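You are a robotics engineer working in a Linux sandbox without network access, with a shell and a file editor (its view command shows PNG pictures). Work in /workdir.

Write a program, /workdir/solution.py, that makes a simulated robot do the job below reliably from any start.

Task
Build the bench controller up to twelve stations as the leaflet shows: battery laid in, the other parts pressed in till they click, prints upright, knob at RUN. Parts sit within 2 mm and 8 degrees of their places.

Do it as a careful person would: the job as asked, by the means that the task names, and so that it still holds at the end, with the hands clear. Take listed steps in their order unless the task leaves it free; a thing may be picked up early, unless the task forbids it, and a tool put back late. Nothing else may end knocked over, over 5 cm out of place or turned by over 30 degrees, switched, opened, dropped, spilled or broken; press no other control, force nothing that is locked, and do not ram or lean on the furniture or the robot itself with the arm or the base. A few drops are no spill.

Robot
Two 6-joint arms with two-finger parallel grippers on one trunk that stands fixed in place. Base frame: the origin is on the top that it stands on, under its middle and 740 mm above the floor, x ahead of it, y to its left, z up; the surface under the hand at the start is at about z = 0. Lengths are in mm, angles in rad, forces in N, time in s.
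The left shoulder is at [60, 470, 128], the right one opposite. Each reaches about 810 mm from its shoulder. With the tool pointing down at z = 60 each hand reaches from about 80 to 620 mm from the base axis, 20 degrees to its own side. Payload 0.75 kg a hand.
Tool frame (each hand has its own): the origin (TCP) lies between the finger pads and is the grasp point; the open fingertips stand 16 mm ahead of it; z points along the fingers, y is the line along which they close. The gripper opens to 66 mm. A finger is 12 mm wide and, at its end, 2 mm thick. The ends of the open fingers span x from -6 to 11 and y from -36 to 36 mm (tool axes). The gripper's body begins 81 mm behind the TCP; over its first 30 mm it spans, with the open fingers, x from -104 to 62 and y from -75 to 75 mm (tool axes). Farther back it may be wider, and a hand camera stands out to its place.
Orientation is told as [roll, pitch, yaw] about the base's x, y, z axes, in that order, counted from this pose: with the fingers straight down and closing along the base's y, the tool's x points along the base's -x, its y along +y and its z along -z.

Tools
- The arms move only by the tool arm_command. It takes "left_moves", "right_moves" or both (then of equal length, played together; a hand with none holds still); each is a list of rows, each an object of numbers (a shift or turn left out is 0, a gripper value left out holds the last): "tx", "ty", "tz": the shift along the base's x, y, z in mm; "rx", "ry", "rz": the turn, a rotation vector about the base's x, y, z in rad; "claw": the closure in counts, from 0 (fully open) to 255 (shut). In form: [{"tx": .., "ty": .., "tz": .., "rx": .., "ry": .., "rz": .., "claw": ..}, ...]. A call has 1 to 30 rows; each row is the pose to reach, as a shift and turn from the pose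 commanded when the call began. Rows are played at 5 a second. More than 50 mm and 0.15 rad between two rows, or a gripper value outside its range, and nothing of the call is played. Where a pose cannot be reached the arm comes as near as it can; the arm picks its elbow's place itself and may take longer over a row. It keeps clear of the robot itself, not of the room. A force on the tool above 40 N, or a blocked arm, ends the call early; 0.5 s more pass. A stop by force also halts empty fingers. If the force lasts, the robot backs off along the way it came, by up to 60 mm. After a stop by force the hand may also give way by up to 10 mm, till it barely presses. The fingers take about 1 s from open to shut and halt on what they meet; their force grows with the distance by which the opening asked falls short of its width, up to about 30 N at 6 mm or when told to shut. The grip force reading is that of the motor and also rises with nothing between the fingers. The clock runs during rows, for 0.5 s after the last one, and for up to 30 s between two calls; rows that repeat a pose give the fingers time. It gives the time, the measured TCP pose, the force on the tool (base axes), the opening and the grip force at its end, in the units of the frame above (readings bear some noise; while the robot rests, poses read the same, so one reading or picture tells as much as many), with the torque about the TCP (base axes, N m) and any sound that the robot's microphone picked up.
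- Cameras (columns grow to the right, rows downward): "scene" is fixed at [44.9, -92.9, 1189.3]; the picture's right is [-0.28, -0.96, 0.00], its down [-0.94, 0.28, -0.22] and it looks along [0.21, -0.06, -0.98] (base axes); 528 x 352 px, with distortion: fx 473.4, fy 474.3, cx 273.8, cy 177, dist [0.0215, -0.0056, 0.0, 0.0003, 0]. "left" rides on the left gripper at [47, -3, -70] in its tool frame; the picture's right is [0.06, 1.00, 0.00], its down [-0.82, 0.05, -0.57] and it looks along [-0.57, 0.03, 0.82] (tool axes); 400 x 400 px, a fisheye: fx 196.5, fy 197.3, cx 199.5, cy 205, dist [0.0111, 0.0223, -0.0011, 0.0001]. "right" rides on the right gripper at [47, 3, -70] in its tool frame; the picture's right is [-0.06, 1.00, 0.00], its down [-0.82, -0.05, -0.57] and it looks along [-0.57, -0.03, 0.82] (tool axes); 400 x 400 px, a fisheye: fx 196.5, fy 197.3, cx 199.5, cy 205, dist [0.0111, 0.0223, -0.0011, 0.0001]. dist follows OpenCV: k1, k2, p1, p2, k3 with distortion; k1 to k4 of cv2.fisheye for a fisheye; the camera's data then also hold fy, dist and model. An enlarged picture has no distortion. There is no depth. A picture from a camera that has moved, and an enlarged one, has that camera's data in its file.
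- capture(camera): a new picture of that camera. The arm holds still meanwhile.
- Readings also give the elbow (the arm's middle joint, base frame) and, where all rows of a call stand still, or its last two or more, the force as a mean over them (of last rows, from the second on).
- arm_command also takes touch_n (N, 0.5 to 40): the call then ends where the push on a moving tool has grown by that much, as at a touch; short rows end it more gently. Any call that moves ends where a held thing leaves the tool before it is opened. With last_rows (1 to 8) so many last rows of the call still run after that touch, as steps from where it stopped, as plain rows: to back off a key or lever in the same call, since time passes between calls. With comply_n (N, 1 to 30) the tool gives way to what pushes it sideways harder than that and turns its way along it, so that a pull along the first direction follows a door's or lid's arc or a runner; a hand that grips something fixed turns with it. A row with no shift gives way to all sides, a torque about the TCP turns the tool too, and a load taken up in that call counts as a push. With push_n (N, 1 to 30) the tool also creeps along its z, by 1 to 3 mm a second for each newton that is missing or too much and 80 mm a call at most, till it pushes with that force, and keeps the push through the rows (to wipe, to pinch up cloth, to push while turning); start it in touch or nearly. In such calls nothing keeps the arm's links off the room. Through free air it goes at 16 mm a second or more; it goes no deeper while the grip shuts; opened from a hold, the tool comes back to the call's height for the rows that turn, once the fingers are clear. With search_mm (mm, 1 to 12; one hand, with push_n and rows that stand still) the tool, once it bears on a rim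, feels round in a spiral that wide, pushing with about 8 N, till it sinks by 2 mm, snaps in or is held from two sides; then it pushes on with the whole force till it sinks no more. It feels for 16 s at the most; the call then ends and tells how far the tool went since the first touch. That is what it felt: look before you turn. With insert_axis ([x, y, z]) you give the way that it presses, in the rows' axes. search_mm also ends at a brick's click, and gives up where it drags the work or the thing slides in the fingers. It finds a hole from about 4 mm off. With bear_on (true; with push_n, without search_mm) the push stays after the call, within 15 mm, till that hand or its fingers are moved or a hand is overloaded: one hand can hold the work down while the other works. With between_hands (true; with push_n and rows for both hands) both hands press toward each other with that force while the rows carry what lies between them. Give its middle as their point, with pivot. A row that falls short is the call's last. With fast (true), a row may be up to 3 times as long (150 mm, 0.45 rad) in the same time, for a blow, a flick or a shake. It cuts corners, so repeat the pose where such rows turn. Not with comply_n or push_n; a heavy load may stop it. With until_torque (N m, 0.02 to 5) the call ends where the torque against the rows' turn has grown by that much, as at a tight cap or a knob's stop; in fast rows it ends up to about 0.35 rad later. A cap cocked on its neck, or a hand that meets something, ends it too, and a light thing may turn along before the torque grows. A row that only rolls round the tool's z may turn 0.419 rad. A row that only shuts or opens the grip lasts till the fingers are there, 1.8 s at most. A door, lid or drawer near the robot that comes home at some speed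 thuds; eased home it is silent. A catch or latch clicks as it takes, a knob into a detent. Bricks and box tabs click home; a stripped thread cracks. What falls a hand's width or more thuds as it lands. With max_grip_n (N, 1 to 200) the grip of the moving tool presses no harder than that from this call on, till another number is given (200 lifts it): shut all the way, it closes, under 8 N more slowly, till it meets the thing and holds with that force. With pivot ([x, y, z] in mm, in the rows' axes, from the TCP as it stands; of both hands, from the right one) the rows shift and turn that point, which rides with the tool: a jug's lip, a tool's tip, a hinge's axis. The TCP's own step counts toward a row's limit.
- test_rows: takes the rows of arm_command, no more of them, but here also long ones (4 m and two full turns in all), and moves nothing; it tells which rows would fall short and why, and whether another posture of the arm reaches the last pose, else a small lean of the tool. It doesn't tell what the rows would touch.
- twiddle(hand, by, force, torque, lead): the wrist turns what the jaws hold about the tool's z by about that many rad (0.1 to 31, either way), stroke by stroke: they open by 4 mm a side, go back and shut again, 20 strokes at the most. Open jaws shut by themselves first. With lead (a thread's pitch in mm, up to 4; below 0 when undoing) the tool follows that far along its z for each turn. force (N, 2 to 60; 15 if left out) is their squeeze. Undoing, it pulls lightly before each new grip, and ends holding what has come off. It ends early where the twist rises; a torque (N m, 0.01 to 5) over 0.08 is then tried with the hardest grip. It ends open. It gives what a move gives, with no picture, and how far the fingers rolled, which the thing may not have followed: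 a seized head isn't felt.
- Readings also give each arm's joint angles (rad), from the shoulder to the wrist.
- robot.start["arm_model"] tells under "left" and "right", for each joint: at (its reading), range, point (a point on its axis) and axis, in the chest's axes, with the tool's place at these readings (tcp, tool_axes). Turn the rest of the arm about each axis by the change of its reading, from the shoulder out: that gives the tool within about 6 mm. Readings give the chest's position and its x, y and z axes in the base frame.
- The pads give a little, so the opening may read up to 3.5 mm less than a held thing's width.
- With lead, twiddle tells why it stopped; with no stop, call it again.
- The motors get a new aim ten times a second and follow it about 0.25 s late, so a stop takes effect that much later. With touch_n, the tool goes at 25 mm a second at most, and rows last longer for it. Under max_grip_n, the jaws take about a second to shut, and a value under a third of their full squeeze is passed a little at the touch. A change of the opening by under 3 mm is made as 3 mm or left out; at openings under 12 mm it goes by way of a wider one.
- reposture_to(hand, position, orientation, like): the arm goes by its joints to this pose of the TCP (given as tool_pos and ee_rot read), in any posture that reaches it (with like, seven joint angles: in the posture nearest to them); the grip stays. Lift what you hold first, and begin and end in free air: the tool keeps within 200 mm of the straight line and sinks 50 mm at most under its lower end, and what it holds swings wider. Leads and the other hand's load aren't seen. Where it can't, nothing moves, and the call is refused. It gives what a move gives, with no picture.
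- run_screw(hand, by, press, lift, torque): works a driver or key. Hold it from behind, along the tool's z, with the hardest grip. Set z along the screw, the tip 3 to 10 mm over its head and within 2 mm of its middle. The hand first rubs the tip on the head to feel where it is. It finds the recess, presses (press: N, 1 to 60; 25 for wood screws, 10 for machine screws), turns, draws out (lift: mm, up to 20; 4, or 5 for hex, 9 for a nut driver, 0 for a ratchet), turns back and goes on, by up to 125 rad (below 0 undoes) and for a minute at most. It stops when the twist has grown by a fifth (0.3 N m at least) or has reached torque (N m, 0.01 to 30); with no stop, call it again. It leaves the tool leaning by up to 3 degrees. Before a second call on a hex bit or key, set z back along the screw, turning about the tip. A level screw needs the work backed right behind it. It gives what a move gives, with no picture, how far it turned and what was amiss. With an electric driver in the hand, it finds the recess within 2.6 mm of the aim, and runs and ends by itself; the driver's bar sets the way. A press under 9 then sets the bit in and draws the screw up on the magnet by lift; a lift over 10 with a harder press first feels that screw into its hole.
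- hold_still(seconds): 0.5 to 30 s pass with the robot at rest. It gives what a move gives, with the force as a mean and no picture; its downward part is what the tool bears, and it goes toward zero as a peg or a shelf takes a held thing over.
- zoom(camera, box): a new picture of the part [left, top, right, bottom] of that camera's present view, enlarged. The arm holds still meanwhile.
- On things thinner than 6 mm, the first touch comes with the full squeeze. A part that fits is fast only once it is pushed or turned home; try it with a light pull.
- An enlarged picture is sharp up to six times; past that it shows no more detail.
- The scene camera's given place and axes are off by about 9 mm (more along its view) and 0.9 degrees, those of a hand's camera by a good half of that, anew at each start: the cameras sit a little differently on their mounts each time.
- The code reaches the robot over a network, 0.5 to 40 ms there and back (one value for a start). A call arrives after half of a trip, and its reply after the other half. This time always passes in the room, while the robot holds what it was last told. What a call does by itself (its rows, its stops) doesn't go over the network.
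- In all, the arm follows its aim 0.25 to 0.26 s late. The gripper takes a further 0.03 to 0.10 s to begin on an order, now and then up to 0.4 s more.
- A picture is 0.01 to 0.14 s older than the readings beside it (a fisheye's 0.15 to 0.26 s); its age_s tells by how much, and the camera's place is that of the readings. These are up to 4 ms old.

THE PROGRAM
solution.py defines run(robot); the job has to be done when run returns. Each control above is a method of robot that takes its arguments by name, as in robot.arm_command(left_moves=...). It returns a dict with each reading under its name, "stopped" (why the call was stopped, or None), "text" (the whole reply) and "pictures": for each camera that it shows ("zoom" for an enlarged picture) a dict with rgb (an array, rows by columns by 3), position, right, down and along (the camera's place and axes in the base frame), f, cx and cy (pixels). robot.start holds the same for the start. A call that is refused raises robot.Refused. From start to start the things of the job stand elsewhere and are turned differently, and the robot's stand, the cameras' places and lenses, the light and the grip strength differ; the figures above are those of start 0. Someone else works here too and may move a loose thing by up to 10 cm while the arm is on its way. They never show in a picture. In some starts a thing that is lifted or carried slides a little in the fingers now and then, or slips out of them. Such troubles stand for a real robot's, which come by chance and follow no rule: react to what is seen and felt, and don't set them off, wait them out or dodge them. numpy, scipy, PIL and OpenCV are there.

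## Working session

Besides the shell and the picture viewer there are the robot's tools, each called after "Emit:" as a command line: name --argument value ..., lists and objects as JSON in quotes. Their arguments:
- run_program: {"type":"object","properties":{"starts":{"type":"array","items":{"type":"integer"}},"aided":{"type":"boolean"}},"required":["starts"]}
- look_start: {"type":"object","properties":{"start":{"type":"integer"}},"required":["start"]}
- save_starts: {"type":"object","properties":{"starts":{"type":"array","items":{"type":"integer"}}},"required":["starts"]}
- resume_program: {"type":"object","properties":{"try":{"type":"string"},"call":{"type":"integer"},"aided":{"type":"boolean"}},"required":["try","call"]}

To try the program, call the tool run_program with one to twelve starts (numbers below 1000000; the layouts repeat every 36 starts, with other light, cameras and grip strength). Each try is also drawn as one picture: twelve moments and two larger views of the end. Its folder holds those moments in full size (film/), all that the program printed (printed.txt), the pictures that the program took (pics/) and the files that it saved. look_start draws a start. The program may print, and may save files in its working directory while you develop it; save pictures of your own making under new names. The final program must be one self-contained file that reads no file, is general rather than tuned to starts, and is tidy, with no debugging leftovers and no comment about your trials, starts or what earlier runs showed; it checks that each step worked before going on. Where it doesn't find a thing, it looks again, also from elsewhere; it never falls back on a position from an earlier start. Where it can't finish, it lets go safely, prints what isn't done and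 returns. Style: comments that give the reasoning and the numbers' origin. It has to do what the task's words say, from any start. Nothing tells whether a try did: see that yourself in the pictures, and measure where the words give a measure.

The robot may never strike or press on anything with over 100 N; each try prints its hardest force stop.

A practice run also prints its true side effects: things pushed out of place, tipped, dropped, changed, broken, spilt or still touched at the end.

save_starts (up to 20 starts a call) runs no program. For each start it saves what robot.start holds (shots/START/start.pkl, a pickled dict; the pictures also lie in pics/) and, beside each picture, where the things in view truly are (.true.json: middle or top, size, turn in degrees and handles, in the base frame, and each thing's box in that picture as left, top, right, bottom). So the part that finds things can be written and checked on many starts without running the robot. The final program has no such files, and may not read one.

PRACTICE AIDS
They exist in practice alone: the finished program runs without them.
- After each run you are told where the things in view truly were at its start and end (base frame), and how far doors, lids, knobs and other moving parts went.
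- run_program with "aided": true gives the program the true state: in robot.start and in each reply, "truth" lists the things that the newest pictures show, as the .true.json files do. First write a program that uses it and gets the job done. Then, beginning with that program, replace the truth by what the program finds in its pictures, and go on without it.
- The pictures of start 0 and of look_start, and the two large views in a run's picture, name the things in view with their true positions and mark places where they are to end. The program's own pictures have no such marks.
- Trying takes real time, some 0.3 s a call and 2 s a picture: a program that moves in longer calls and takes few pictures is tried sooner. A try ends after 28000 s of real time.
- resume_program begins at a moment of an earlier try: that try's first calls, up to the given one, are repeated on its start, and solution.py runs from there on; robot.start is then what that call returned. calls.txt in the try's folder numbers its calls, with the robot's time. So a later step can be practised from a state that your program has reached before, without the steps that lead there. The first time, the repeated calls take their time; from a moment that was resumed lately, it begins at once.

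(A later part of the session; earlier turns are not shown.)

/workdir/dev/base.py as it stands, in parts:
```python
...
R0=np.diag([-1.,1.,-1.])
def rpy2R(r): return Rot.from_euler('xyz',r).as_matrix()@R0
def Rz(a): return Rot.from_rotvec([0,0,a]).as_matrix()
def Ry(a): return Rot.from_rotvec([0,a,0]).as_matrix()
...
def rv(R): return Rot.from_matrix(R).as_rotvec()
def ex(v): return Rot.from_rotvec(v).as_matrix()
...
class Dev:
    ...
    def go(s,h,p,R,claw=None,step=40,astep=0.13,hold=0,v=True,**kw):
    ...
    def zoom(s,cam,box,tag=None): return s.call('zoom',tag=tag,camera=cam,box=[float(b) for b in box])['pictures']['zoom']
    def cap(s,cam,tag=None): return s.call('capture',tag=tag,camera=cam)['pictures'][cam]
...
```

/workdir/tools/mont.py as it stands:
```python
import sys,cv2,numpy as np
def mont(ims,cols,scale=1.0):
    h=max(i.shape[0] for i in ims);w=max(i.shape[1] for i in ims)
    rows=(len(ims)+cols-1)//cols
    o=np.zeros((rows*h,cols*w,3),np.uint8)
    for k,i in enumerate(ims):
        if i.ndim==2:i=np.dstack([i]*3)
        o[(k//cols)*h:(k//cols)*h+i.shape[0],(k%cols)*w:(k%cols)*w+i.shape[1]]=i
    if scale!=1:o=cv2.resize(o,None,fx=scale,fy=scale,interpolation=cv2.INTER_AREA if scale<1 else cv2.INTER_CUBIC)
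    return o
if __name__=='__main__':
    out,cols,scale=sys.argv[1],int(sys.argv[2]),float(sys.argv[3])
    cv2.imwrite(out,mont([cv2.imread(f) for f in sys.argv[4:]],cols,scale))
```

View /workdir/tmp/m.png

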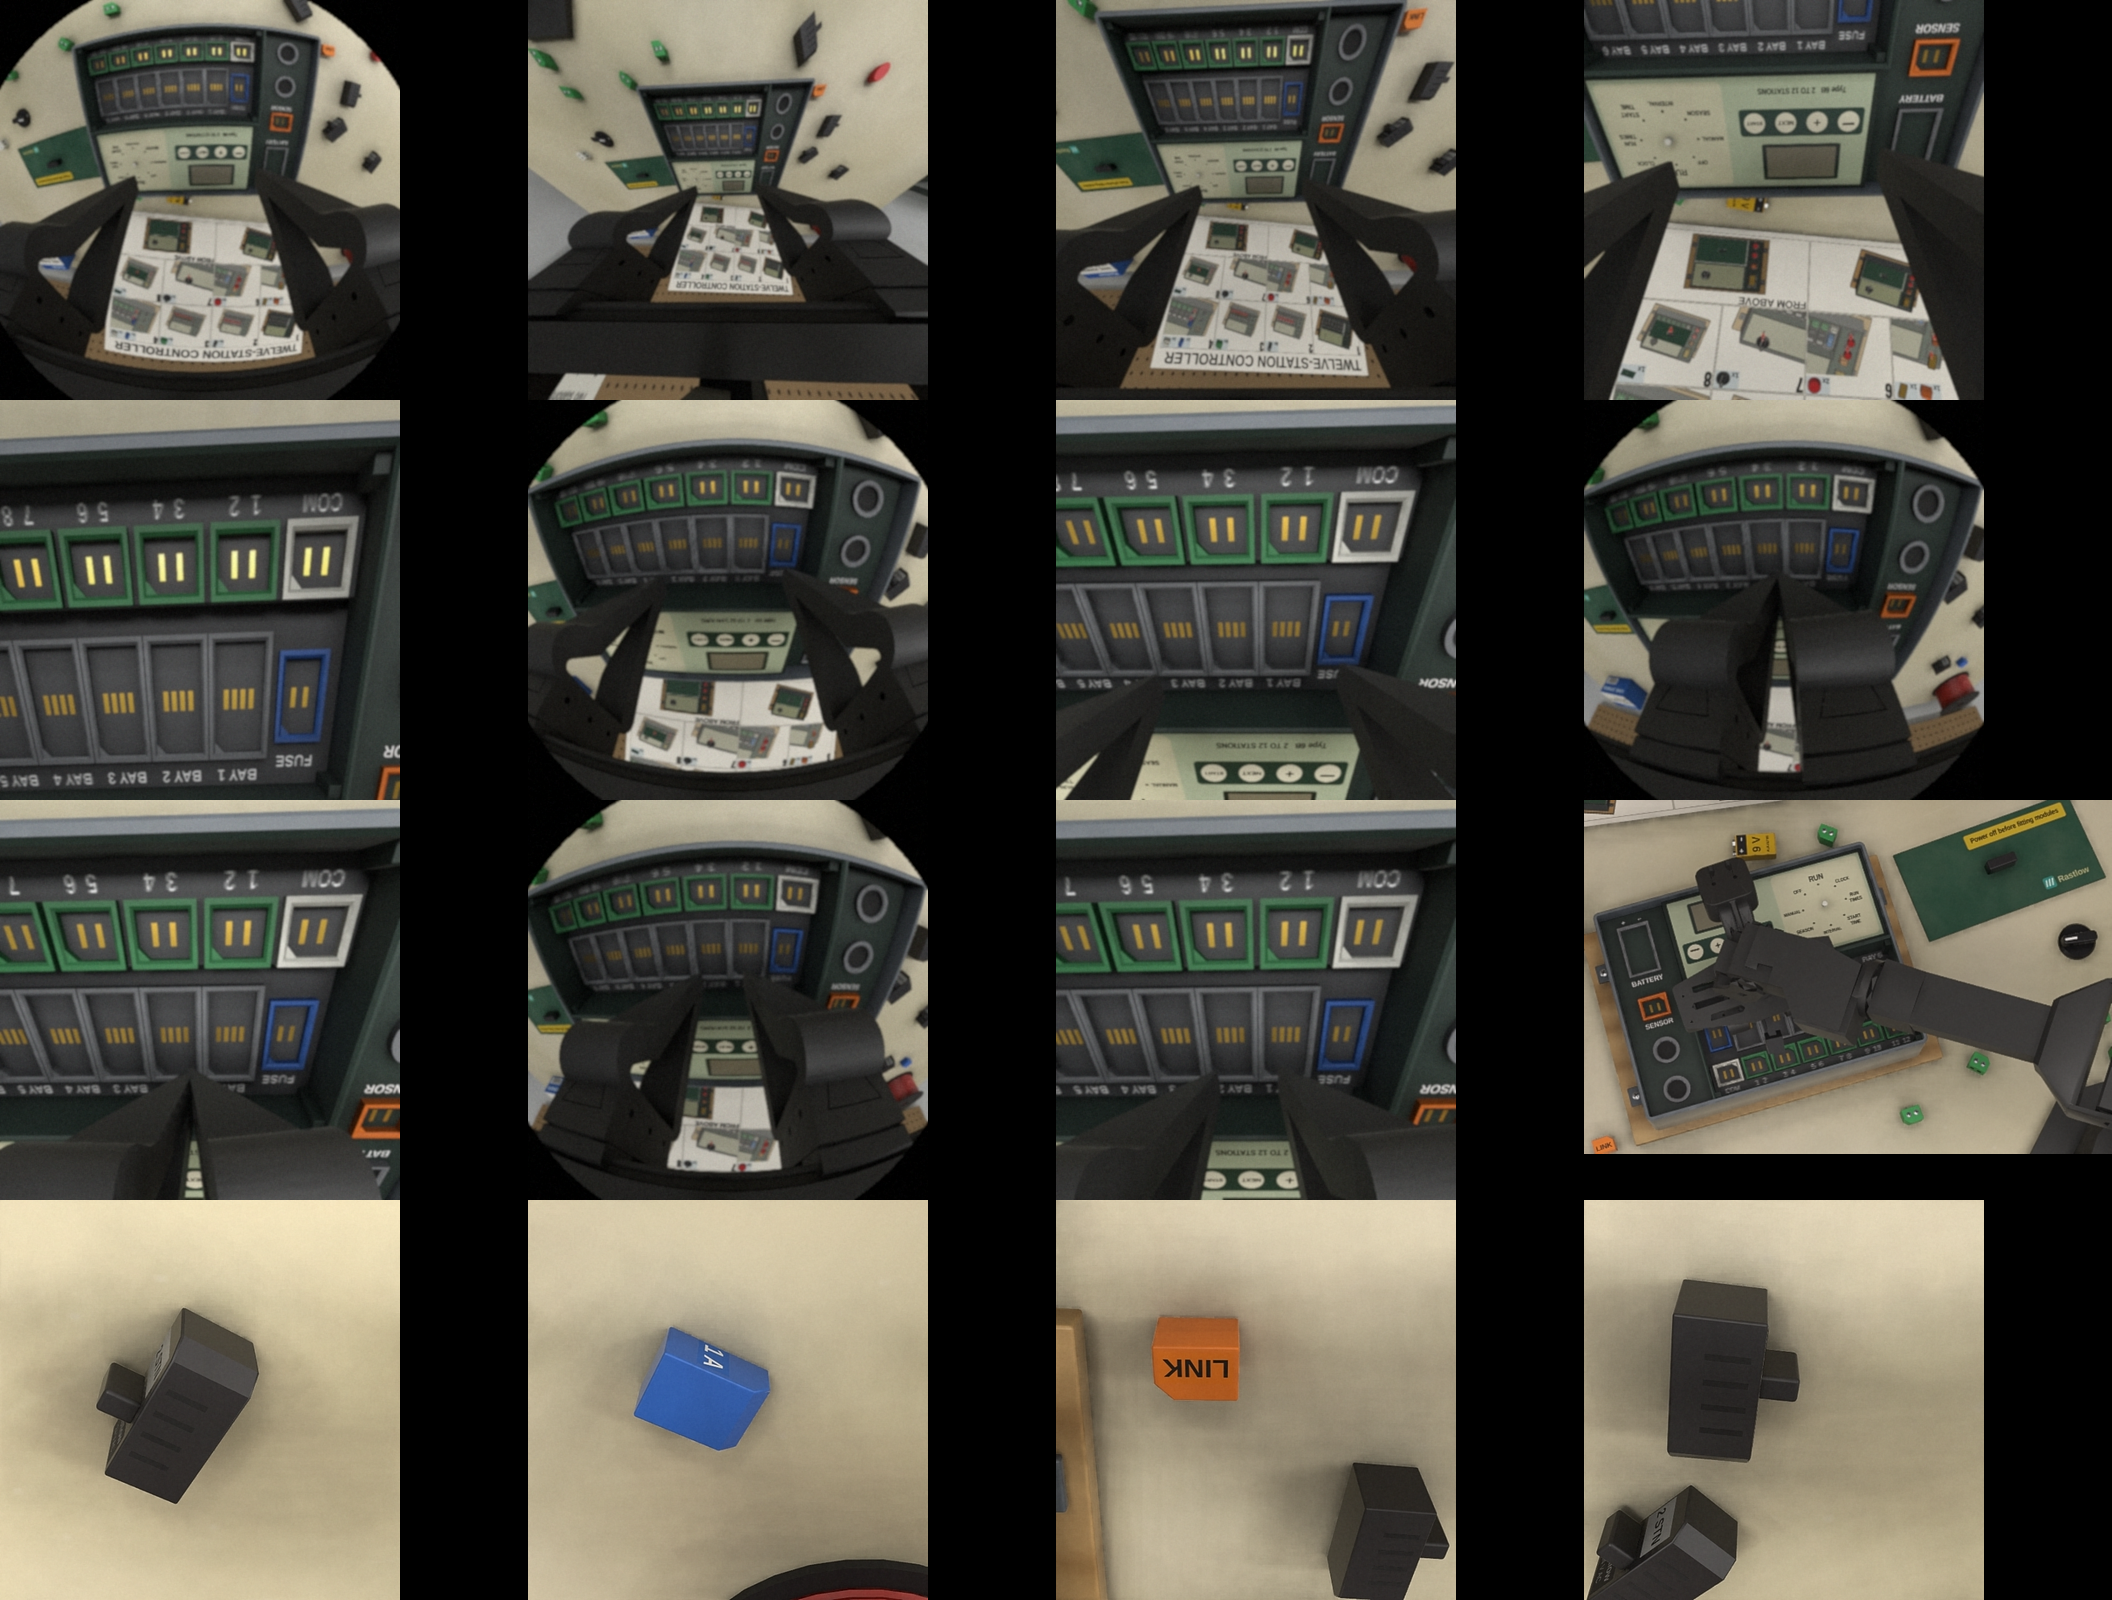

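```bash
cd /workdir; cat > dev/kin.py <<'E'
SH={'left':np.array([60.,470,128]),'right':np.array([60.,-470,128])}
SG={'left':np.array([-1,1,1,-1,1,-1.]),'right':np.ones(6)}
UP=np.array([59.55,0,300.]); L1=np.linalg.norm(UP); A1=math.atan2(UP[0],UP[2]); L2=300.; L3=199.8
def fk(h,q):
    "q in own convention (mirror signs removed)"
    Ra=Rz(q[0])@Ry(q[1]); e=SH[h]+Ra@UP
    Rb=Ra@Ry(q[2]); w=e+Rb[:,2]*L2
    R=Rb@Rz(q[3])@Ry(q[4])@Rz(q[5])
    return w+R[:,2]*L3,R
def jac(h,q):
    Ra=Rz(q[0])@Ry(q[1]); e=SH[h]+Ra@UP
    Rb=Ra@Ry(q[2]); w=e+Rb[:,2]*L2
    Rc=Rb@Rz(q[3]); R=Rc@Ry(q[4])@Rz(q[5]); p=w+R[:,2]*L3
    ax=[np.array([0,0,1.]),Ra[:,1],Ra[:,1],Rb[:,2],Rc[:,1],R[:,2]]; pt=[SH[h],SH[h],e,w,w,w]
    return np.array([np.r_[np.cross(a,p-o),a] for a,o in zip(ax,pt)]).T
def ik(h,p,R):
    w=np.array(p,float)-R[:,2]*L3-SH[h]
    q0=math.atan2(w[1],w[0]); r=math.hypot(w[0],w[1]); D=math.hypot(r,w[2])
    if D>L1+L2: return None
    a=math.atan2(r,w[2]); b=math.acos((L1*L1+D*D-L2*L2)/(2*L1*D)); c=math.acos((L2*L2+D*D-L1*L1)/(2*L2*D))
    q1=a-b-A1; q2=a+c-q1
    M=(Rz(q0)@Ry(a+c)).T@R
    return np.array([q0,q1,q2,math.atan2(M[1,2],M[0,2]),math.acos(np.clip(M[2,2],-1,1)),math.atan2(M[2,1],-M[2,0])])
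def qread(r,h): return np.array(r[h+'_joint angles'])[[0,1,3,4,5,6]]*SG[h]
E
cat > dev/t.py <<'E'
exec(open('/workdir/dev/base.py').read()); exec(open('/workdir/dev/kin.py').read())
np.set_printoptions(precision=4)
L=pickle.load(open('runs/005_start0/log.pkl','rb'))
for e in L[:22]:
    if 'left_tool_pos' in e['r']:
      for h in ('left','right'):
        if e['name']!='start' and h+'_moves' not in e['kw']: continue
        r=e['r']; q=qread(r,h); p,R=fk(h,q); Rm=rpy2R(r[h+'_ee_rot'])
        print(h,(p-r[h+'_tool_pos']).round(1),rv(R@Rm.T),ik(h,r[h+'_tool_pos'],Rm)-q)
for i in range(8):
    s=pickle.load(open(f'shots/{i}/start.pkl','rb'))
    for h in ('left','right'):
        m=s['arm_model'][h]; p,R=fk(h,np.array(m['at'])[[0,1,3,4,5,6]]*SG[h]); c=s['pictures'][h]; Rm=rpy2R(s[h+'_ee_rot'])
        print(i,h,(p-m['tcp']).round(1),m['point'][1],s[h+'_tool_pos'],s[h+'_ee_rot'],(Rm.T@(c['position']-s[h+'_tool_pos'])).round(1),Rm.T@c['along'],c['f'])
E
python3 dev/t.py
cat > dev/e2.py <<'E'
def main(d):
    h='right'
    d.cmd[h]=(d.cmd[h][0],R0)
    R=Rz(0)@R0
    d.go(h,[340,-170,200],R)
    q=ik(h,[340,-170,200],R)
    st=np.array([0.002,0.003,0.004,0.004,0.004,0.006])
    for k in list(range(1,11))+list(range(9,-11,-1))+list(range(-9,11)):
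        p,Rk=fk(h,q+st*k)
        d.go(h,p,Rk,v=False)
        d.zoom(h,[110,10,290,190],tag='stair')
    for i,(x,y,z,yaw,pitch) in enumerate([(370,-150,250,0,0.3),(300,-150,200,0,0),(380,-180,230,1.57,0.1),(370,-140,230,-1.57,0.1),(400,-160,230,2.9,0.0)]):
        if i==3: d.go(h,[370,-160,250],R0)
        if i==4: d.go(h,[370,-160,250],Rz(.5)@R0)
        d.go(h,[x,y,z],Rz(yaw)@Ry(pitch)@R0,hold=3)
        d.cap(h,tag=('cap',i))
        for v in (10,70,130,190):
            for u in (50,110,170,230,290):
                d.zoom(h,[u-4,v-4,u+64,v+64],tag=('mos',i))
E
cat dev/base.py dev/kin.py dev/e2.py > solution.py
```

```text
left [ 0.2 -0.5 -0.2] [ 0.0001  0.0024 -0.0016] [ 0.0021 -0.0019  0.0008 -0.0001 -0.0013  0.0005]
right [-0.3 -0.  -0. ] [ 0.0008  0.0007 -0.    ] [ 0.0004  0.0008 -0.0009 -0.001  -0.0003 -0.    ]
right [-0.5 -0.2 -0. ] [-0.      0.0035  0.002 ] [ 0.0006  0.0001 -0.0002 -0.0026 -0.0023  0.0021]
right [-0.6  0.   0.2] [-0.001   0.0015  0.0022] [-0.0009  0.0001  0.0004 -0.0005 -0.0023  0.0015]
right [-0.5  0.  -0.6] [-0.0012  0.0013  0.0013] [-0.0009 -0.0006 -0.0011 -0.0003 -0.      0.0005]
right [-0.6  0.2 -0.6] [0.     0.0028 0.0007] [-0.0004 -0.0008 -0.0009 -0.0023 -0.0001  0.001 ]
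left [-0.3  0.2 -0.6] [-0.0001  0.0031 -0.0009] [-0.0009 -0.0008 -0.001   0.002  -0.0005 -0.0022]
left [ 0.4  0.3 -0. ] [ 0.0011 -0.0005  0.0001] [-0.0006 -0.0006  0.0008 -0.0012 -0.0006  0.    ]
0 left [ -0.   -0.  127.9] [60.0, 470.0, 0.0] [300.3, 470.6, 324.6] [-0.002, 0.012, 0.0] [ 48.3  -3.1 -70.3] [-0.574   0.0352  0.8181] 196.5
0 right [ -0.1  -0.1 127.9] [60.0, -470.0, 0.0] [305.8, -380.1, 336.1] [-0.005, 0.011, 0.005] [ 48.6   3.2 -70.3] [-0.5743 -0.034   0.8179] 196.5
1 left [ -0.1  -0.  127.9] [60.0, 470.0, 0.0] [285.3, 209.0, 312.6] [0.01, 0.011, -0.002] [ 48.5  -2.8 -70.2] [-0.574   0.0356  0.818 ] 196.5
1 right [ -0.1  -0.  127.9] [60.0, -470.0, 0.0] [336.2, -106.7, 246.4] [-0.012, 0.011, 0.007] [ 48.6   3.3 -70.1] [-0.5736 -0.0342  0.8184] 196.5
2 left [ -0.1   0.  127.9] [60.0, 470.0, 0.0] [315.7, 273.1, 294.1] [0.008, 0.014, -0.003] [ 48.8  -3.2 -70. ] [-0.576   0.0341  0.8168] 196.5
2 right [ -0.1   0.  128. ] [60.0, -470.0, 0.0] [395.1, -469.7, 202.9] [0.0, 0.015, 0.0] [ 48.6   3.3 -70.7] [-0.5754 -0.0345  0.8172] 196.5
3 left [ -0.1   0.  127.9] [60.0, 470.0, 0.0] [288.5, 205.9, 303.9] [0.01, 0.009, -0.002] [ 48.7  -3.2 -69.8] [-0.5745  0.0348  0.8179] 196.5
3 right [ -0.1  -0.  127.9] [60.0, -470.0, 0.0] [345.3, -72.9, 246.1] [-0.014, 0.009, 0.005] [ 48.8   2.9 -70.1] [-0.5738 -0.034   0.8182] 196.5
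4 left [ -0.1   0.1 127.9] [60.0, 470.0, 0.0] [396.7, 470.9, 291.9] [0.0, 0.016, 0.0] [ 48.9  -2.9 -69.8] [-0.5748  0.034   0.8176] 196.5
4 right [ -0.1  -0.1 127.9] [60.0, -470.0, 0.0] [298.9, -413.4, 297.5] [-0.005, 0.014, 0.0] [ 48.8   3.1 -70.4] [-0.5746 -0.0354  0.8176] 196.5
5 left [ -0.    0.1 127.9] [60.0, 470.0, 0.0] [392.0, 328.7, 247.0] [0.007, 0.014, -0.002] [ 48.6  -2.9 -70.1] [-0.5734  0.0346  0.8185] 196.5
5 right [ -0.  -0. 128.] [60.0, -470.0, 0.0] [395.4, -469.5, 203.4] [0.0, 0.014, 0.003] [ 48.6   3.3 -70.2] [-0.5728 -0.0334  0.819 ] 196.5
6 left [ -0.1   0.1 127.9] [60.0, 470.0, 0.0] [386.5, 291.9, 246.9] [0.01, 0.014, -0.004] [ 48.8  -2.9 -70.1] [-0.5734  0.0347  0.8185] 196.5
6 right [ -0.1   0.  127.9] [60.0, -470.0, 0.0] [277.7, -77.1, 268.9] [-0.015, 0.009, 0.005] [ 48.8   3.3 -70. ] [-0.5732 -0.034   0.8187] 196.5
7 left [ -0.   -0.  127.9] [60.0, 470.0, 0.0] [342.3, 397.7, 319.1] [0.005, 0.012, 0.0] [ 48.6  -3.1 -70.1] [-0.5748  0.0327  0.8175] 196.5
7 right [ -0.    0.  127.9] [60.0, -470.0, 0.0] [394.6, -470.7, 202.6] [-0.002, 0.016, 0.002] [ 48.5   3.6 -70.5] [-0.5747 -0.0357  0.8177] 196.5
```

Emit:
run_program --starts '[36]' --aided true

```text
start 36: the program ran to its end; ended at 69 s after 213 calls; force stops 0; side effects: none; picture: runs/006_start36/film.png
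truly, at the start (base frame, mm): backup battery middle [522.0, -191.0, 9.0], turned -12.0 degrees; two-station module middle [182.0, 2.0, 11.0], turned 135.0 degrees; two-station module middle [306.0, 117.0, 11.0], turned 97.0 degrees; two-station module middle [570.0, 199.0, 11.0], turned -128.0 degrees; two-station module middle [371.0, 93.0, 11.0], turned -124.0 degrees; two-station module middle [429.0, 219.0, 11.0], turned -104.0 degrees; two-station module middle [519.0, 34.0, 11.0], turned -1.0 degrees; green terminal block middle [230.0, -494.0, 10.0], turned 84.0 degrees; green terminal block middle [184.0, -268.0, 10.0], turned 93.0 degrees; green terminal block middle [513.0, -273.0, 10.0], turned 52.0 degrees; green terminal block middle [586.0, -382.0, 10.0], turned 22.0 degrees; green terminal block middle [218.0, -355.0, 10.0], turned -134.0 degrees; green terminal block middle [187.0, -502.0, 10.0], turned -5.0 degrees; white terminal block middle [358.0, -596.0, 10.0], turned -158.0 degrees; blue fuse carrier middle [584.0, 285.0, 8.0], turned -52.0 degrees; orange sensor link middle [244.0, 51.0, 9.0], turned -88.0 degrees
truly, at the end (base frame, mm): backup battery middle [522.0, -191.0, 9.0], turned -12.0 degrees; two-station module middle [182.0, 2.0, 11.0], turned 135.0 degrees; two-station module middle [306.0, 117.0, 11.0], turned 97.0 degrees; two-station module middle [570.0, 199.0, 11.0], turned -128.0 degrees; two-station module middle [371.0, 93.0, 11.0], turned -124.0 degrees; two-station module middle [429.0, 219.0, 11.0], turned -104.0 degrees; two-station module middle [519.0, 34.0, 11.0], turned -1.0 degrees; green terminal block middle [230.0, -494.0, 10.0], turned 84.0 degrees; green terminal block middle [184.0, -268.0, 10.0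], turned 93.0 degrees; green terminal block middle [513.0, -273.0, 10.0], turned 52.0 degrees; green terminal block middle [586.0, -382.0, 10.0], turned 22.0 degrees; green terminal block middle [218.0, -355.0, 10.0], turned -134.0 degrees; green terminal block middle [187.0, -502.0, 10.0], turned -5.0 degrees; white terminal block middle [358.0, -596.0, 10.0], turned -158.0 degrees; blue fuse carrier middle [584.0, 285.0, 8.0], turned -52.0 degrees; orange sensor link middle [244.0, 51.0, 9.0], turned -88.0 degrees
1 right to [ 340 -170  200] err [-3.4 -4.5  0.6] [-0.69  0.8   0.18] F [-4.6, -4.4, -1.2] w 66.1 stop None t 1.8 dt 0.8 ["right joints allow a turn about the tool's z of: [2.094, -3.84]"]
102 right to [ 370 -150  250] err [-1.9 -1.9  0.9] [-0.77  0.12 -0.28] F [-7.6, -6.7, -5.2] w 66.1 stop None t 43.3 dt 0.9 ["right joints allow a turn about the tool's z of: [2.269, -3.84]"]
124 right to [ 300 -150  200] err [-0.3 -1.1 -6.6] [-1.61  1.03  0.19] F [5.0, 6.7, 2.6] w 66.1 stop None t 46.0 dt 0.8 ["right joints allow a turn about the tool's z of: [2.094, -3.84]"]
146 right to [ 380 -180  230] err [-2.6  0.2 -1.1] [-0.4   0.68  0.1 ] F [-5.5, -4.9, -3.5] w 66.1 stop None t 50.8 dt 1.8 ["right joints allow a turn about the tool's z of: [3.84, -2.094]"]
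168 right to [ 370 -160  250] err [  0.2   0.3 -10. ] [-2.    1.61 -0.09] F [1.2, 1.4, -1.8] w 66.1 stop None t 54.9 dt 1.4 ["right joints allow a turn about the tool's z of: [2.269, -3.84]"]
169 right to [ 370 -140  230] err [  2.    0.7 -10.2] [-1.55  1.31  0.17] F [8.3, 6.6, 2.5] w 66.1 stop None t 58.6 dt 1.8 ["right joints allow a turn about the tool's z of: [0.698, -5.411]"]
191 right to [ 370 -160  250] err [ 0.2  0.7 -5.8] [-1.16  1.07 -0.57] F [-3.0, -2.0, -3.7] w 66.1 stop None t 63.3 dt 1.6 ["right joints allow a turn about the tool's z of: [2.618, -3.316]"]
192 right to [ 400 -160  230] err [-1.5 -1.  -2.2] [-0.7   1.    0.06] F [-6.1, -5.7, -2.9] w 66.1 stop None t 68.2 dt 2.1 ["right joints allow a turn about the tool's z of: [5.061, -0.873]"]
```

```bash
cd /workdir; cat > dev/t.py <<'E'
exec(open('/workdir/dev/base.py').read()); exec(open('/workdir/dev/kin.py').read())
np.set_printoptions(precision=1)
L=pickle.load(open('runs/006_start36/log.pkl','rb'))
h='right'
q0=ik(h,[340,-170,200],R0); ref=None
for e in L:
    if e['tag']=='stair':
        r=e['last']; qc=ik(h,*e['cmd'][h]); q=ik(h,r[h+'_tool_pos'],rpy2R(r[h+'_ee_rot']))
        J=jac(h,q); tau=J.T@np.r_[np.array(r[h+'_contact_force'])*1e-3,r[h+'_ft_torque']]
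        p=e['r']['pictures']['zoom']; g=cv2.cvtColor(p['rgb'],cv2.COLOR_RGB2GRAY)
        print((qc-q0)*1e3,(q-q0)*1e3,np.round(tau*10),np.round((qread(r,h)-q0)*1e3),p['position'])
E
python3 dev/t.py
```

```text
[2. 3. 4. 4. 4. 6.] [ 2.8  2.2  3.9  1.2 20.7  9.6] [ 0.  5. 22.  0. 12. -0.] [ 2.  2.  4.  2. 22.  7.] [ 288.5 -167.7  269.4]
[ 4.  6.  8.  8.  8. 12.] [ 3.1  2.7  4.9  5.6 20.5 11.7] [-1.  2.  8. -1.  5.  0.] [ 2.  4.  4.  5. 22.  9.] [ 288.1 -167.5  268.8]
[ 6.  9. 12. 12. 12. 18.] [ 8.   5.5  5.9  3.9 23.1 16.5] [-4. -9. -5. -2.  0. -0.] [ 7.  8.  4.  5. 24. 14.] [ 286.6 -165.9  267.8]
[ 8. 12. 16. 16. 16. 24.] [ 7.9  9.3  6.2 14.4 25.4 22.9] [  2.  -7. -10.   1.  -5.   0.] [ 7.  9.  6. 16. 26. 21.] [ 285.9 -164.4  266.4]
[10. 15. 20. 20. 20. 30.] [ 9.9 12.2 11.  15.4 30.4 26.6] [-1. -6. -2. -2.  1. -1.] [ 9. 13. 11. 16. 31. 25.] [ 284.5 -164.6  264.4]
[12. 18. 24. 24. 24. 36.] [14.  16.  12.8 16.9 34.5 40.3] [-1. -8. -7. -1. -3. -0.] [13. 16. 15. 17. 34. 39.] [ 282.9 -163.3  262.6]
[14. 21. 28. 28. 28. 42.] [14.4 14.9 24.9 27.  33.3 41.8] [ 2. -3. -3.  0. -2. -0.] [14. 16. 25. 28. 34. 39.] [ 280.9 -163.5  260.1]
[16. 24. 32. 32. 32. 48.] [15.7 17.4 29.8 28.1 38.4 43.5] [-6. -3. -6. -4. -4. -0.] [16. 18. 29. 30. 40. 44.] [ 279.5 -163.6  258. ]
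[18. 27. 36. 36. 36. 54.] [17.  23.5 28.8 30.3 45.7 55.1] [-4. -7. -5. -2. -1. -0.] [16. 23. 29. 31. 47. 54.] [ 279.  -162.7  256.6]
[20. 30. 40. 40. 40. 60.] [20.4 26.9 31.9 31.7 50.3 57.9] [-2. -9. -8. -1. -2.  0.] [20. 27. 32. 31. 52. 56.] [ 277.5 -162.3  254.7]
[18. 27. 36. 36. 36. 54.] [21.5 29.4 31.9 35.1 53.2 58.4] [ 4.  2. 16.  1. 10.  0.] [21. 30. 32. 35. 54. 58.] [ 276.7 -161.8  254.1]
[16. 24. 32. 32. 32. 48.] [18.1 28.8 30.9 34.9 51.4 53.3] [ 4.  6. 19.  2. 11.  0.] [18. 30. 30. 35. 54. 53.] [ 278.2 -162.5  254.9]
[14. 21. 28. 28. 28. 42.] [17.8 29.6 25.7 25.8 48.9 46.9] [-2.  7. 14. -0.  7.  0.] [18. 30. 25. 26. 50. 46.] [ 279.6 -162.7  255.2]
[12. 18. 24. 24. 24. 36.] [15.6 29.5 24.9 25.7 45.8 35.8] [ 1.  9. 16.  1.  8.  0.] [16. 30. 25. 26. 47. 35.] [ 280.5 -162.9  255.5]
[10. 15. 20. 20. 20. 30.] [13.1 28.9 25.6 22.4 33.9 32.9] [ 2.  7. -2.  2. -4.  0.] [13. 30. 25. 23. 36. 32.] [ 282.7 -163.2  254.6]
[ 8. 12. 16. 16. 16. 24.] [10.7 29.7 18.7 19.  33.2 31.1] [-0. 12. 10.  0.  1. -0.] [ 9. 30. 18. 21. 34. 28.] [ 284.6 -163.6  255.9]
[ 6.  9. 12. 12. 12. 18.] [ 8.3 30.5 17.6 15.3 26.2 18.1] [ 3. 12.  5.  2. -1.  0.] [ 9. 30. 18. 16. 26. 18.] [ 286.1 -164.1  255.5]
[ 4.  6.  8.  8.  8. 12.] [ 6.3 28.5 15.2 10.5 22.3 16.7] [-3. 13.  5. -1. -3.  0.] [ 7. 30. 15. 10. 24. 16.] [ 287.5 -164.2  256.6]
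[2. 3. 4. 4. 4. 6.] [ 4.8 27.5  7.9  5.1 21.1  5.7] [-1. 12.  5. -0. -2. -0.] [ 4. 28.  8.  5. 22.  6.] [ 289.8 -165.   259.1]
[ 0.  0. -0. -0.  0.  0.] [ 5.  26.5 -0.2 -0.9 20.4  6.5] [ 5. 12.  7.  3. -1.  0.] [ 4. 28. -1.  0. 22.  6.] [ 291.  -164.4  260.8]
[-2. -3. -4. -4. -4. -6.] [ 4.5 24.9 -6.  -7.4 15.3 -2.5] [ 1. 15.  7.  1. -2. -0.] [ 4. 25. -5. -7. 15. -3.] [ 292.4 -164.7  262.7]
[ -4.  -6.  -8.  -8.  -8. -12.] [-0.9 19.9 -4.8 -7.2  9.9 -9.7] [ 2. 13.  5.  0. -2. -0.] [ -1.  21.  -6.  -7.  12. -10.] [ 294.  -166.4  264.2]
[ -6.  -9. -12. -12. -12. -18.] [ -2.9  19.2 -13.  -13.2   7.4 -19.3] [-0. 15.  6.  0. -2.  0.] [ -1.  20. -12. -14.   8. -19.] [ 295.8 -166.7  266.5]
[ -8. -12. -16. -16. -16. -24.] [ -4.1  10.5 -11.7 -16.3  -2.1 -19.3] [ 1.  9. -1.  1. -4. -0.] [ -3.  11. -12. -16.  -1. -19.] [ 296.4 -167.5  268.8]
[-10. -15. -20. -20. -20. -30.] [ -4.3   8.9 -14.7 -19.9  -4.  -29.4] [ 2. 14.  4.  2. -3.  0.] [ -5.   9. -17. -19.  -2. -29.] [ 297.3 -168.2  270.3]
[-12. -18. -24. -24. -24. -36.] [ -4.6   8.2 -24.9 -24.9  -5.1 -29.6] [ 6. 13.  5.  4. -2. -0.] [ -5.   8. -22. -24.  -8. -31.] [ 298.8 -167.8  272.5]
[-14. -21. -28. -28. -28. -42.] [ -8.7   6.  -30.3 -27.5  -7.6 -35.8] [ 2. 10.  6.  1. -0.  0.] [ -8.   6. -29. -26.  -8. -36.] [ 300.6 -168.7  275.1]
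[-16. -24. -32. -32. -32. -48.] [-12.    3.5 -35.  -30.6 -10.  -47.2] [-0. 10.  2.  0. -2.  0.] [-12.   4. -36. -30.  -8. -50.] [ 302.5 -169.9  277.4]
[-18. -27. -36. -36. -36. -54.] [-15.2   3.1 -48.5 -32.4 -10.9 -49.8] [ 2. 11.  2.  1. -3.  0.] [-15.   4. -48. -33. -11. -50.] [ 304.9 -169.2  280.9]
[-20. -30. -40. -40. -40. -60.] [-16.7  -2.9 -47.7 -43.4 -21.3 -60.2] [ -1.   4. -11.   0.  -9.   0.] [-17.  -3. -48. -42. -20. -61.] [ 306.8 -171.4  282.5]
[-18. -27. -36. -36. -36. -54.] [-17.1  -3.5 -47.4 -43.4 -24.  -49.6] [ -3.  -1. -14.  -2. -12.  -0.] [-17.  -3. -46. -44. -23. -52.] [ 306.7 -170.6  282.4]
[-16. -24. -32. -32. -32. -48.] [-16.6  -4.3 -38.  -32.3 -23.9 -49.2] [  2.  -1. -22.   0. -16.  -0.] [-17.  -3. -40. -31. -23. -49.] [ 304.6 -170.2  280.2]
[-14. -21. -28. -28. -28. -42.] [-15.8  -4.2 -32.5 -30.3 -21.7 -48.2] [ -3.  -1. -21.  -2. -17.   0.] [-15.  -3. -33. -30. -22. -49.] [ 303.4 -170.6  278.9]
[-12. -18. -24. -24. -24. -36.] [-16.5  -3.  -32.3 -24.4 -13.7 -41.1] [ -1.  -2. -16.  -1. -13.  -0.] [-15.  -3. -31. -24. -15. -42.] [ 302.4 -170.6  278.6]
[-10. -15. -20. -20. -20. -30.] [-14.   -4.5 -21.2 -22.6 -14.  -36.4] [ -3.  -5. -14.  -2.  -9.   0.] [-14.  -3. -22. -21. -13. -36.] [ 300.6 -170.7  276.5]
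[ -8. -12. -16. -16. -16. -24.] [-14.1  -4.1 -20.6 -17.7 -10.  -34.7] [ -4.  -7. -17.  -3. -10.   0.] [-14.  -3. -20. -17.  -9. -36.] [ 299.6 -170.6  276.6]
[ -6.  -9. -12. -12. -12. -18.] [ -8.2  -3.5 -21.6 -13.1  -1.6 -19.9] [-1. -5. -6. -1. -3. -0.] [-10.  -3. -20. -10.  -2. -22.] [ 297.2 -169.1  276.9]
[ -4.  -6.  -8.  -8.  -8. -12.] [ -5.7  -3.3 -18.9 -13.8   2.  -15.4] [ -2. -10. -14.  -1.  -7.  -0.] [ -5.  -3. -19. -14.   1. -17.] [ 295.7 -168.7  276.3]
[-2. -3. -4. -4. -4. -6.] [ -5.7  -3.7 -15.2  -3.9   5.6  -9.6] [ 2. -6. -6.  0. -2. -0.] [ -5.  -3. -15.  -3.   6. -10.] [ 293.9 -168.5  275.4]
[ 0. -0. -0. -0.  0.  0.] [-2.4  0.5 -8.7 -4.8 13.3 -6.3] [ 0. -5.  4. -1.  4. -0.] [ -3.   2. -10.  -3.  15.  -7.] [ 292.6 -168.2  272.6]
[2. 3. 4. 4. 4. 6.] [-1.5  2.6 -8.9  3.1 13.2  3.4] [-4. -2. -2. -2. -1. -0.] [ -1.   4. -10.   3.  15.   2.] [ 291.4 -166.9  272.3]
[ 4.  6.  8.  8.  8. 12.] [ 1.5  6.6 -5.5  3.  20.8  6.3] [ 2. -7. -7.  1. -2.  0.] [ 0.  8. -6.  3. 22.  4.] [ 290.2 -166.7  270.2]
[ 6.  9. 12. 12. 12. 18.] [ 5.9  8.3 -2.   3.8 25.4 19.6] [  1. -11.  -9.  -0.  -2.   0.] [ 6.  9. -3.  5. 26. 18.] [ 288.2 -165.4  268.3]
[ 8. 12. 16. 16. 16. 24.] [ 6.2  9.6  4.4 12.9 25.6 21.3] [-5. -8. -8. -3. -2.  0.] [ 6.  9.  6. 14. 26. 20.] [ 286.8 -165.2  267.1]
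[10. 15. 20. 20. 20. 30.] [10.7 10.  13.9 13.5 27.6 34.4] [-1. -7. -6. -1. -2.  0.] [11. 11. 13. 14. 29. 32.] [ 284.4 -164.5  264.3]
[12. 18. 24. 24. 24. 36.] [10.8 13.4 18.1 23.4 30.  33.8] [-2. -8. -9. -1. -3. -0.] [11. 14. 18. 24. 29. 32.] [ 283.  -164.   262.4]
[14. 21. 28. 28. 28. 42.] [13.8 20.6 19.7 26.  34.1 46.2] [-1. -8. -2. -1.  1. -0.] [14. 21. 18. 26. 36. 46.] [ 281.8 -162.2  259.6]
[16. 24. 32. 32. 32. 48.] [16.1 25.6 18.2 27.4 43.2 50. ] [ 1. -5. -1. -0.  1. -0.] [16. 25. 18. 28. 43. 49.] [ 280.8 -161.6  258.1]
[18. 27. 36. 36. 36. 54.] [18.6 27.9 23.2 28.5 45.7 51.9] [-1. -5. -4. -1. -1. -0.] [18. 28. 22. 30. 47. 51.] [ 279.5 -161.4  256.4]
[20. 30. 40. 40. 40. 60.] [18.8 28.9 30.1 37.8 47.5 57.1] [ 2. -4. -5.  0. -1. -0.] [18. 28. 30. 38. 48. 56.] [ 277.8 -161.4  254.7]
```

```bash
cd /workdir; cat > dev/mos.py <<'E'
import numpy as np,cv2,pickle
def mosaic(pics,F=1100):
    # all pictures share axes; returns image and (F,cx,cy)
    xs=[];ys=[]
    for p in pics:
        h,w=p['rgb'].shape[:2]
        xs+=[(0-p['cx'])/p['f'],(w-1-p['cx'])/p['f']];ys+=[(0-p['cy'])/p['f'],(h-1-p['cy'])/p['f']]
    x0,x1,y0,y1=max(min(xs),-1.3),min(max(xs),1.3),max(min(ys),-1.6),max(ys)
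    W,H=int((x1-x0)*F),int((y1-y0)*F);cx,cy=-x0*F,-y0*F
    acc=np.zeros((H,W,3),np.float32);wt=np.zeros((H,W),np.float32)
    for p in pics:
        h,w=p['rgb'].shape[:2]
        s=F/p['f'];M=np.array([[s,0,cx-s*p['cx']],[0,s,cy-s*p['cy']]])
        u=np.minimum(np.arange(w),w-1-np.arange(w));v=np.minimum(np.arange(h),h-1-np.arange(h))
        m=np.clip(np.minimum(u[None],v[:,None])-1,0,20).astype(np.float32)
        mm=cv2.warpAffine(m,M,(W,H))
        acc+=cv2.warpAffine(p['rgb'].astype(np.float32),M,(W,H),flags=cv2.INTER_CUBIC)*mm[...,None];wt+=mm
    return dict(rgb=np.clip(acc/np.maximum(wt,1e-6)[...,None],0,255).astype(np.uint8),f=F,cx=cx,cy=cy,**{k:np.mean([p[k] for p in pics],0) for k in('position','right','down','along')})
if __name__=='__main__':
    L=pickle.load(open('runs/006_start36/log.pkl','rb'))
    out=[]
    for i in range(5):
        m=mosaic([e['r']['pictures']['zoom'] for e in L if e['tag']==('mos',i)]);out.append(m)
        cv2.imwrite(f'tmp/mos{i}.png',m['rgb'][...,::-1]);print(m['rgb'].shape)
    pickle.dump(out,open('tmp/mos.pkl','wb'))
E
python3 dev/mos.py; python3 tools/mont.py tmp/m.png 3 0.22 tmp/mos?.png
```

```text
(2160, 2860, 3)
(2160, 2860, 3)
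(2160, 2860, 3)
(2160, 2860, 3)
(2160, 2860, 3)
```

View /workdir/tmp/m.png

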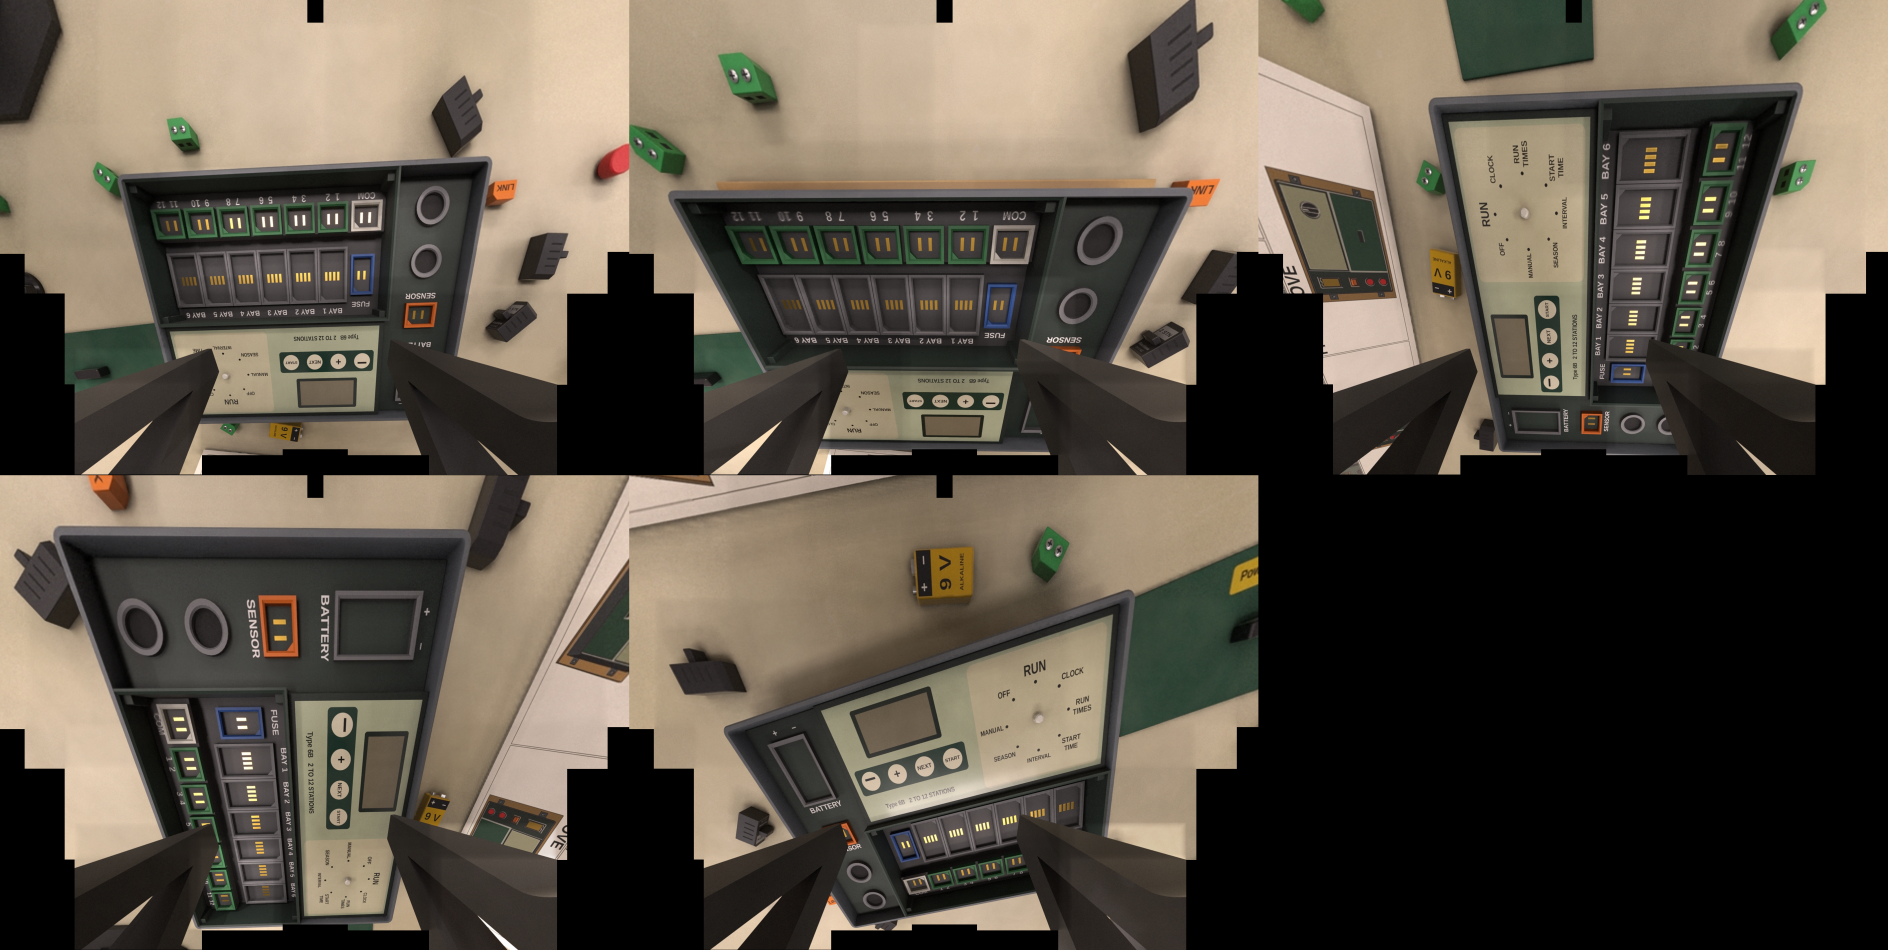

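```bash
cd /workdir; cat > dev/sfm.py <<'E'
exec(open('/workdir/dev/base.py').read())
from scipy.optimize import least_squares
from scipy.sparse import lil_matrix
M=pickle.load(open('tmp/mos.pkl','rb'))
def cam(m):
    R=np.array([m['right'],m['down'],m['along']]).T; U,_,V=np.linalg.svd(R); return np.array(m['position']),U@V
def proj(m,c,X):
    Y=(X-c[0])@c[1]; return Y[...,:2]/Y[...,2:]*m['f']+[m['cx'],m['cy']]
def ortho(m,c,z,x0,y0,W,H,s):
    u,v=np.meshgrid(np.arange(W),np.arange(H)); X=np.dstack([x0-v/s,y0-u/s,np.full(u.shape,z)])
    uv=proj(m,c,X).astype(np.float32); return cv2.remap(m['rgb'],uv[...,0],uv[...,1],cv2.INTER_CUBIC),uv
if __name__=='__main__':
    C=[cam(m) for m in M]; F=[]
    sift=cv2.SIFT_create(contrastThreshold=0.015)
    for m,c in zip(M,C):
        im,uv=ortho(m,c,35,560,100,2000,1700,4); g=cv2.cvtColor(im,cv2.COLOR_RGB2GRAY); g=(255*(g/255.)**0.6).astype(np.uint8)
        k,d=sift.detectAndCompute(g,None); P=np.array([a.pt for a in k]); X=np.c_[560-P[:,1]/4,100-P[:,0]/4,np.full(len(P),35)]
        F.append((P,d,proj(m,c,X),np.array([a.angle for a in k]),np.array([a.size for a in k])))
    obs=[];n=0
    for i in range(5):
        for j in range(i+1,5):
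            mask=(np.linalg.norm(F[i][0][:,None]-F[j][0][None],axis=2)<160)&(np.abs((F[i][3][:,None]-F[j][3][None]+180)%360-180)<25)
            mm=cv2.BFMatcher().knnMatch(F[i][1],F[j][1],k=2,mask=mask.astype(np.uint8))
            g=np.array([(a[0].queryIdx,a[0].trainIdx) for a in mm if len(a)==2 and a[0].distance<0.6*a[1].distance and a[0].distance<200 and F[i][4][a[0].queryIdx]<12])
            a=(F[i][2][g[:,0]]-[M[i]['cx'],M[i]['cy']])/1100;b=(F[j][2][g[:,1]]-[M[j]['cx'],M[j]['cy']])/1100
            E,ok=cv2.findEssentialMat(a,b,np.eye(3),cv2.RANSAC,0.999,1.0/1100); ok=ok.ravel()>0
            print(i,j,len(g),ok.sum())
            for p,q in zip(a[ok],b[ok]): obs.append((i,j,*p,*q))
    obs=np.array(obs); I=obs[:,0].astype(int);J=obs[:,1].astype(int)
    def cams(x): return np.array([C[k][0]+x[6*k:6*k+3] for k in range(5)]),np.array([ex(x[6*k+3:6*k+6])@C[k][1] for k in range(5)])
    def tri(x):
        P,R=cams(x); a=np.einsum('nij,nj->ni',R[I],np.c_[obs[:,2:4],np.ones(len(I))]);b=np.einsum('nij,nj->ni',R[J],np.c_[obs[:,4:6],np.ones(len(I))])
        nn=np.cross(a,b);n2=(nn**2).sum(1);d=P[J]-P[I]
        s=(np.cross(d,b)*nn).sum(1)/n2;t=(np.cross(d,a)*nn).sum(1)/n2
        return (P[I]+a*s[:,None]+P[J]+b*t[:,None])/2,(d*nn).sum(1)/np.sqrt(n2)/np.hypot(s,t)*1100
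    def res(x): return np.r_[tri(x)[1]/0.3,(x.reshape(5,6)/[10,10,10,.2,.2,.2]).ravel()]
    x=np.zeros(30)
    for fs in (30,3,1): x=least_squares(res,x,loss='cauchy',f_scale=fs,x_scale=np.tile([1,1,1,.005,.005,.005],5)).x
    X,r=tri(x); print(np.median(abs(r)),x.reshape(5,6)*[1,1,1,57.3,57.3,57.3])
    pickle.dump((cams(x),X[abs(r)<0.7],I[abs(r)<.7],J[abs(r)<.7]),open('tmp/sfm.pkl','wb'))
    X=X[abs(r)<0.7]
    # plane on panel
    best=None
    for it in range(3000):
        s=X[np.random.choice(len(X),3,replace=False)];n=np.cross(s[1]-s[0],s[2]-s[0]);n/=np.linalg.norm(n)+1e-9;k=abs((X-s[0])@n)<0.3
        if best is None or k.sum()>best.sum():best=k
    c=X[best].mean(0);n=np.linalg.svd(X[best]-c)[2][2];n*=np.sign(n[2]);print(c,n,best.sum())
    hh,e=np.histogram((X-c)@n,np.arange(-70,20,0.5));print([(float(a+.25),int(b)) for a,b in zip(e,hh) if b>3])
E
python3 dev/sfm.py
```

```text
0 1 920 610
0 2 1047 747
0 3 994 690
0 4 726 480
1 2 721 498
1 3 739 524
1 4 271 36
2 3 1023 769
2 4 909 624
3 4 874 642
0.11778040817721754 [[ 0.75  2.65 -3.15  0.47 -0.79  2.11]
 [-1.54  1.2   2.03  0.5  -0.92  3.37]
 [-0.9  -0.01  0.19 -0.05 -0.73  3.14]
 [ 2.3  -1.29  0.6   0.04 -1.13  2.87]
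 [-0.53 -2.55  0.13 -0.13 -0.96  2.93]]
[ 397.18 -192.47   79.62] [ 0.04 -0.    1.  ] 3203
[(-63.25, 25), (-62.75, 116), (-62.25, 97), (-61.75, 39), (-61.25, 16), (-60.75, 8), (-33.25, 29), (-32.75, 545), (-32.25, 209), (-31.75, 8), (-28.75, 9), (-27.75, 11), (-27.25, 19), (-26.75, 28), (-26.25, 9), (-21.25, 8), (-20.75, 56), (-20.25, 120), (-19.75, 32), (-19.25, 4), (-16.25, 4), (-15.75, 6), (-15.25, 13), (-14.75, 11), (-14.25, 11), (-10.75, 16), (-10.25, 488), (-9.75, 49), (-6.75, 7), (-6.25, 11), (-5.75, 6), (-5.25, 10), (-4.75, 9), (-1.25, 5), (-0.75, 32), (-0.25, 1598), (0.25, 1732), (0.75, 11), (1.25, 7)]
```

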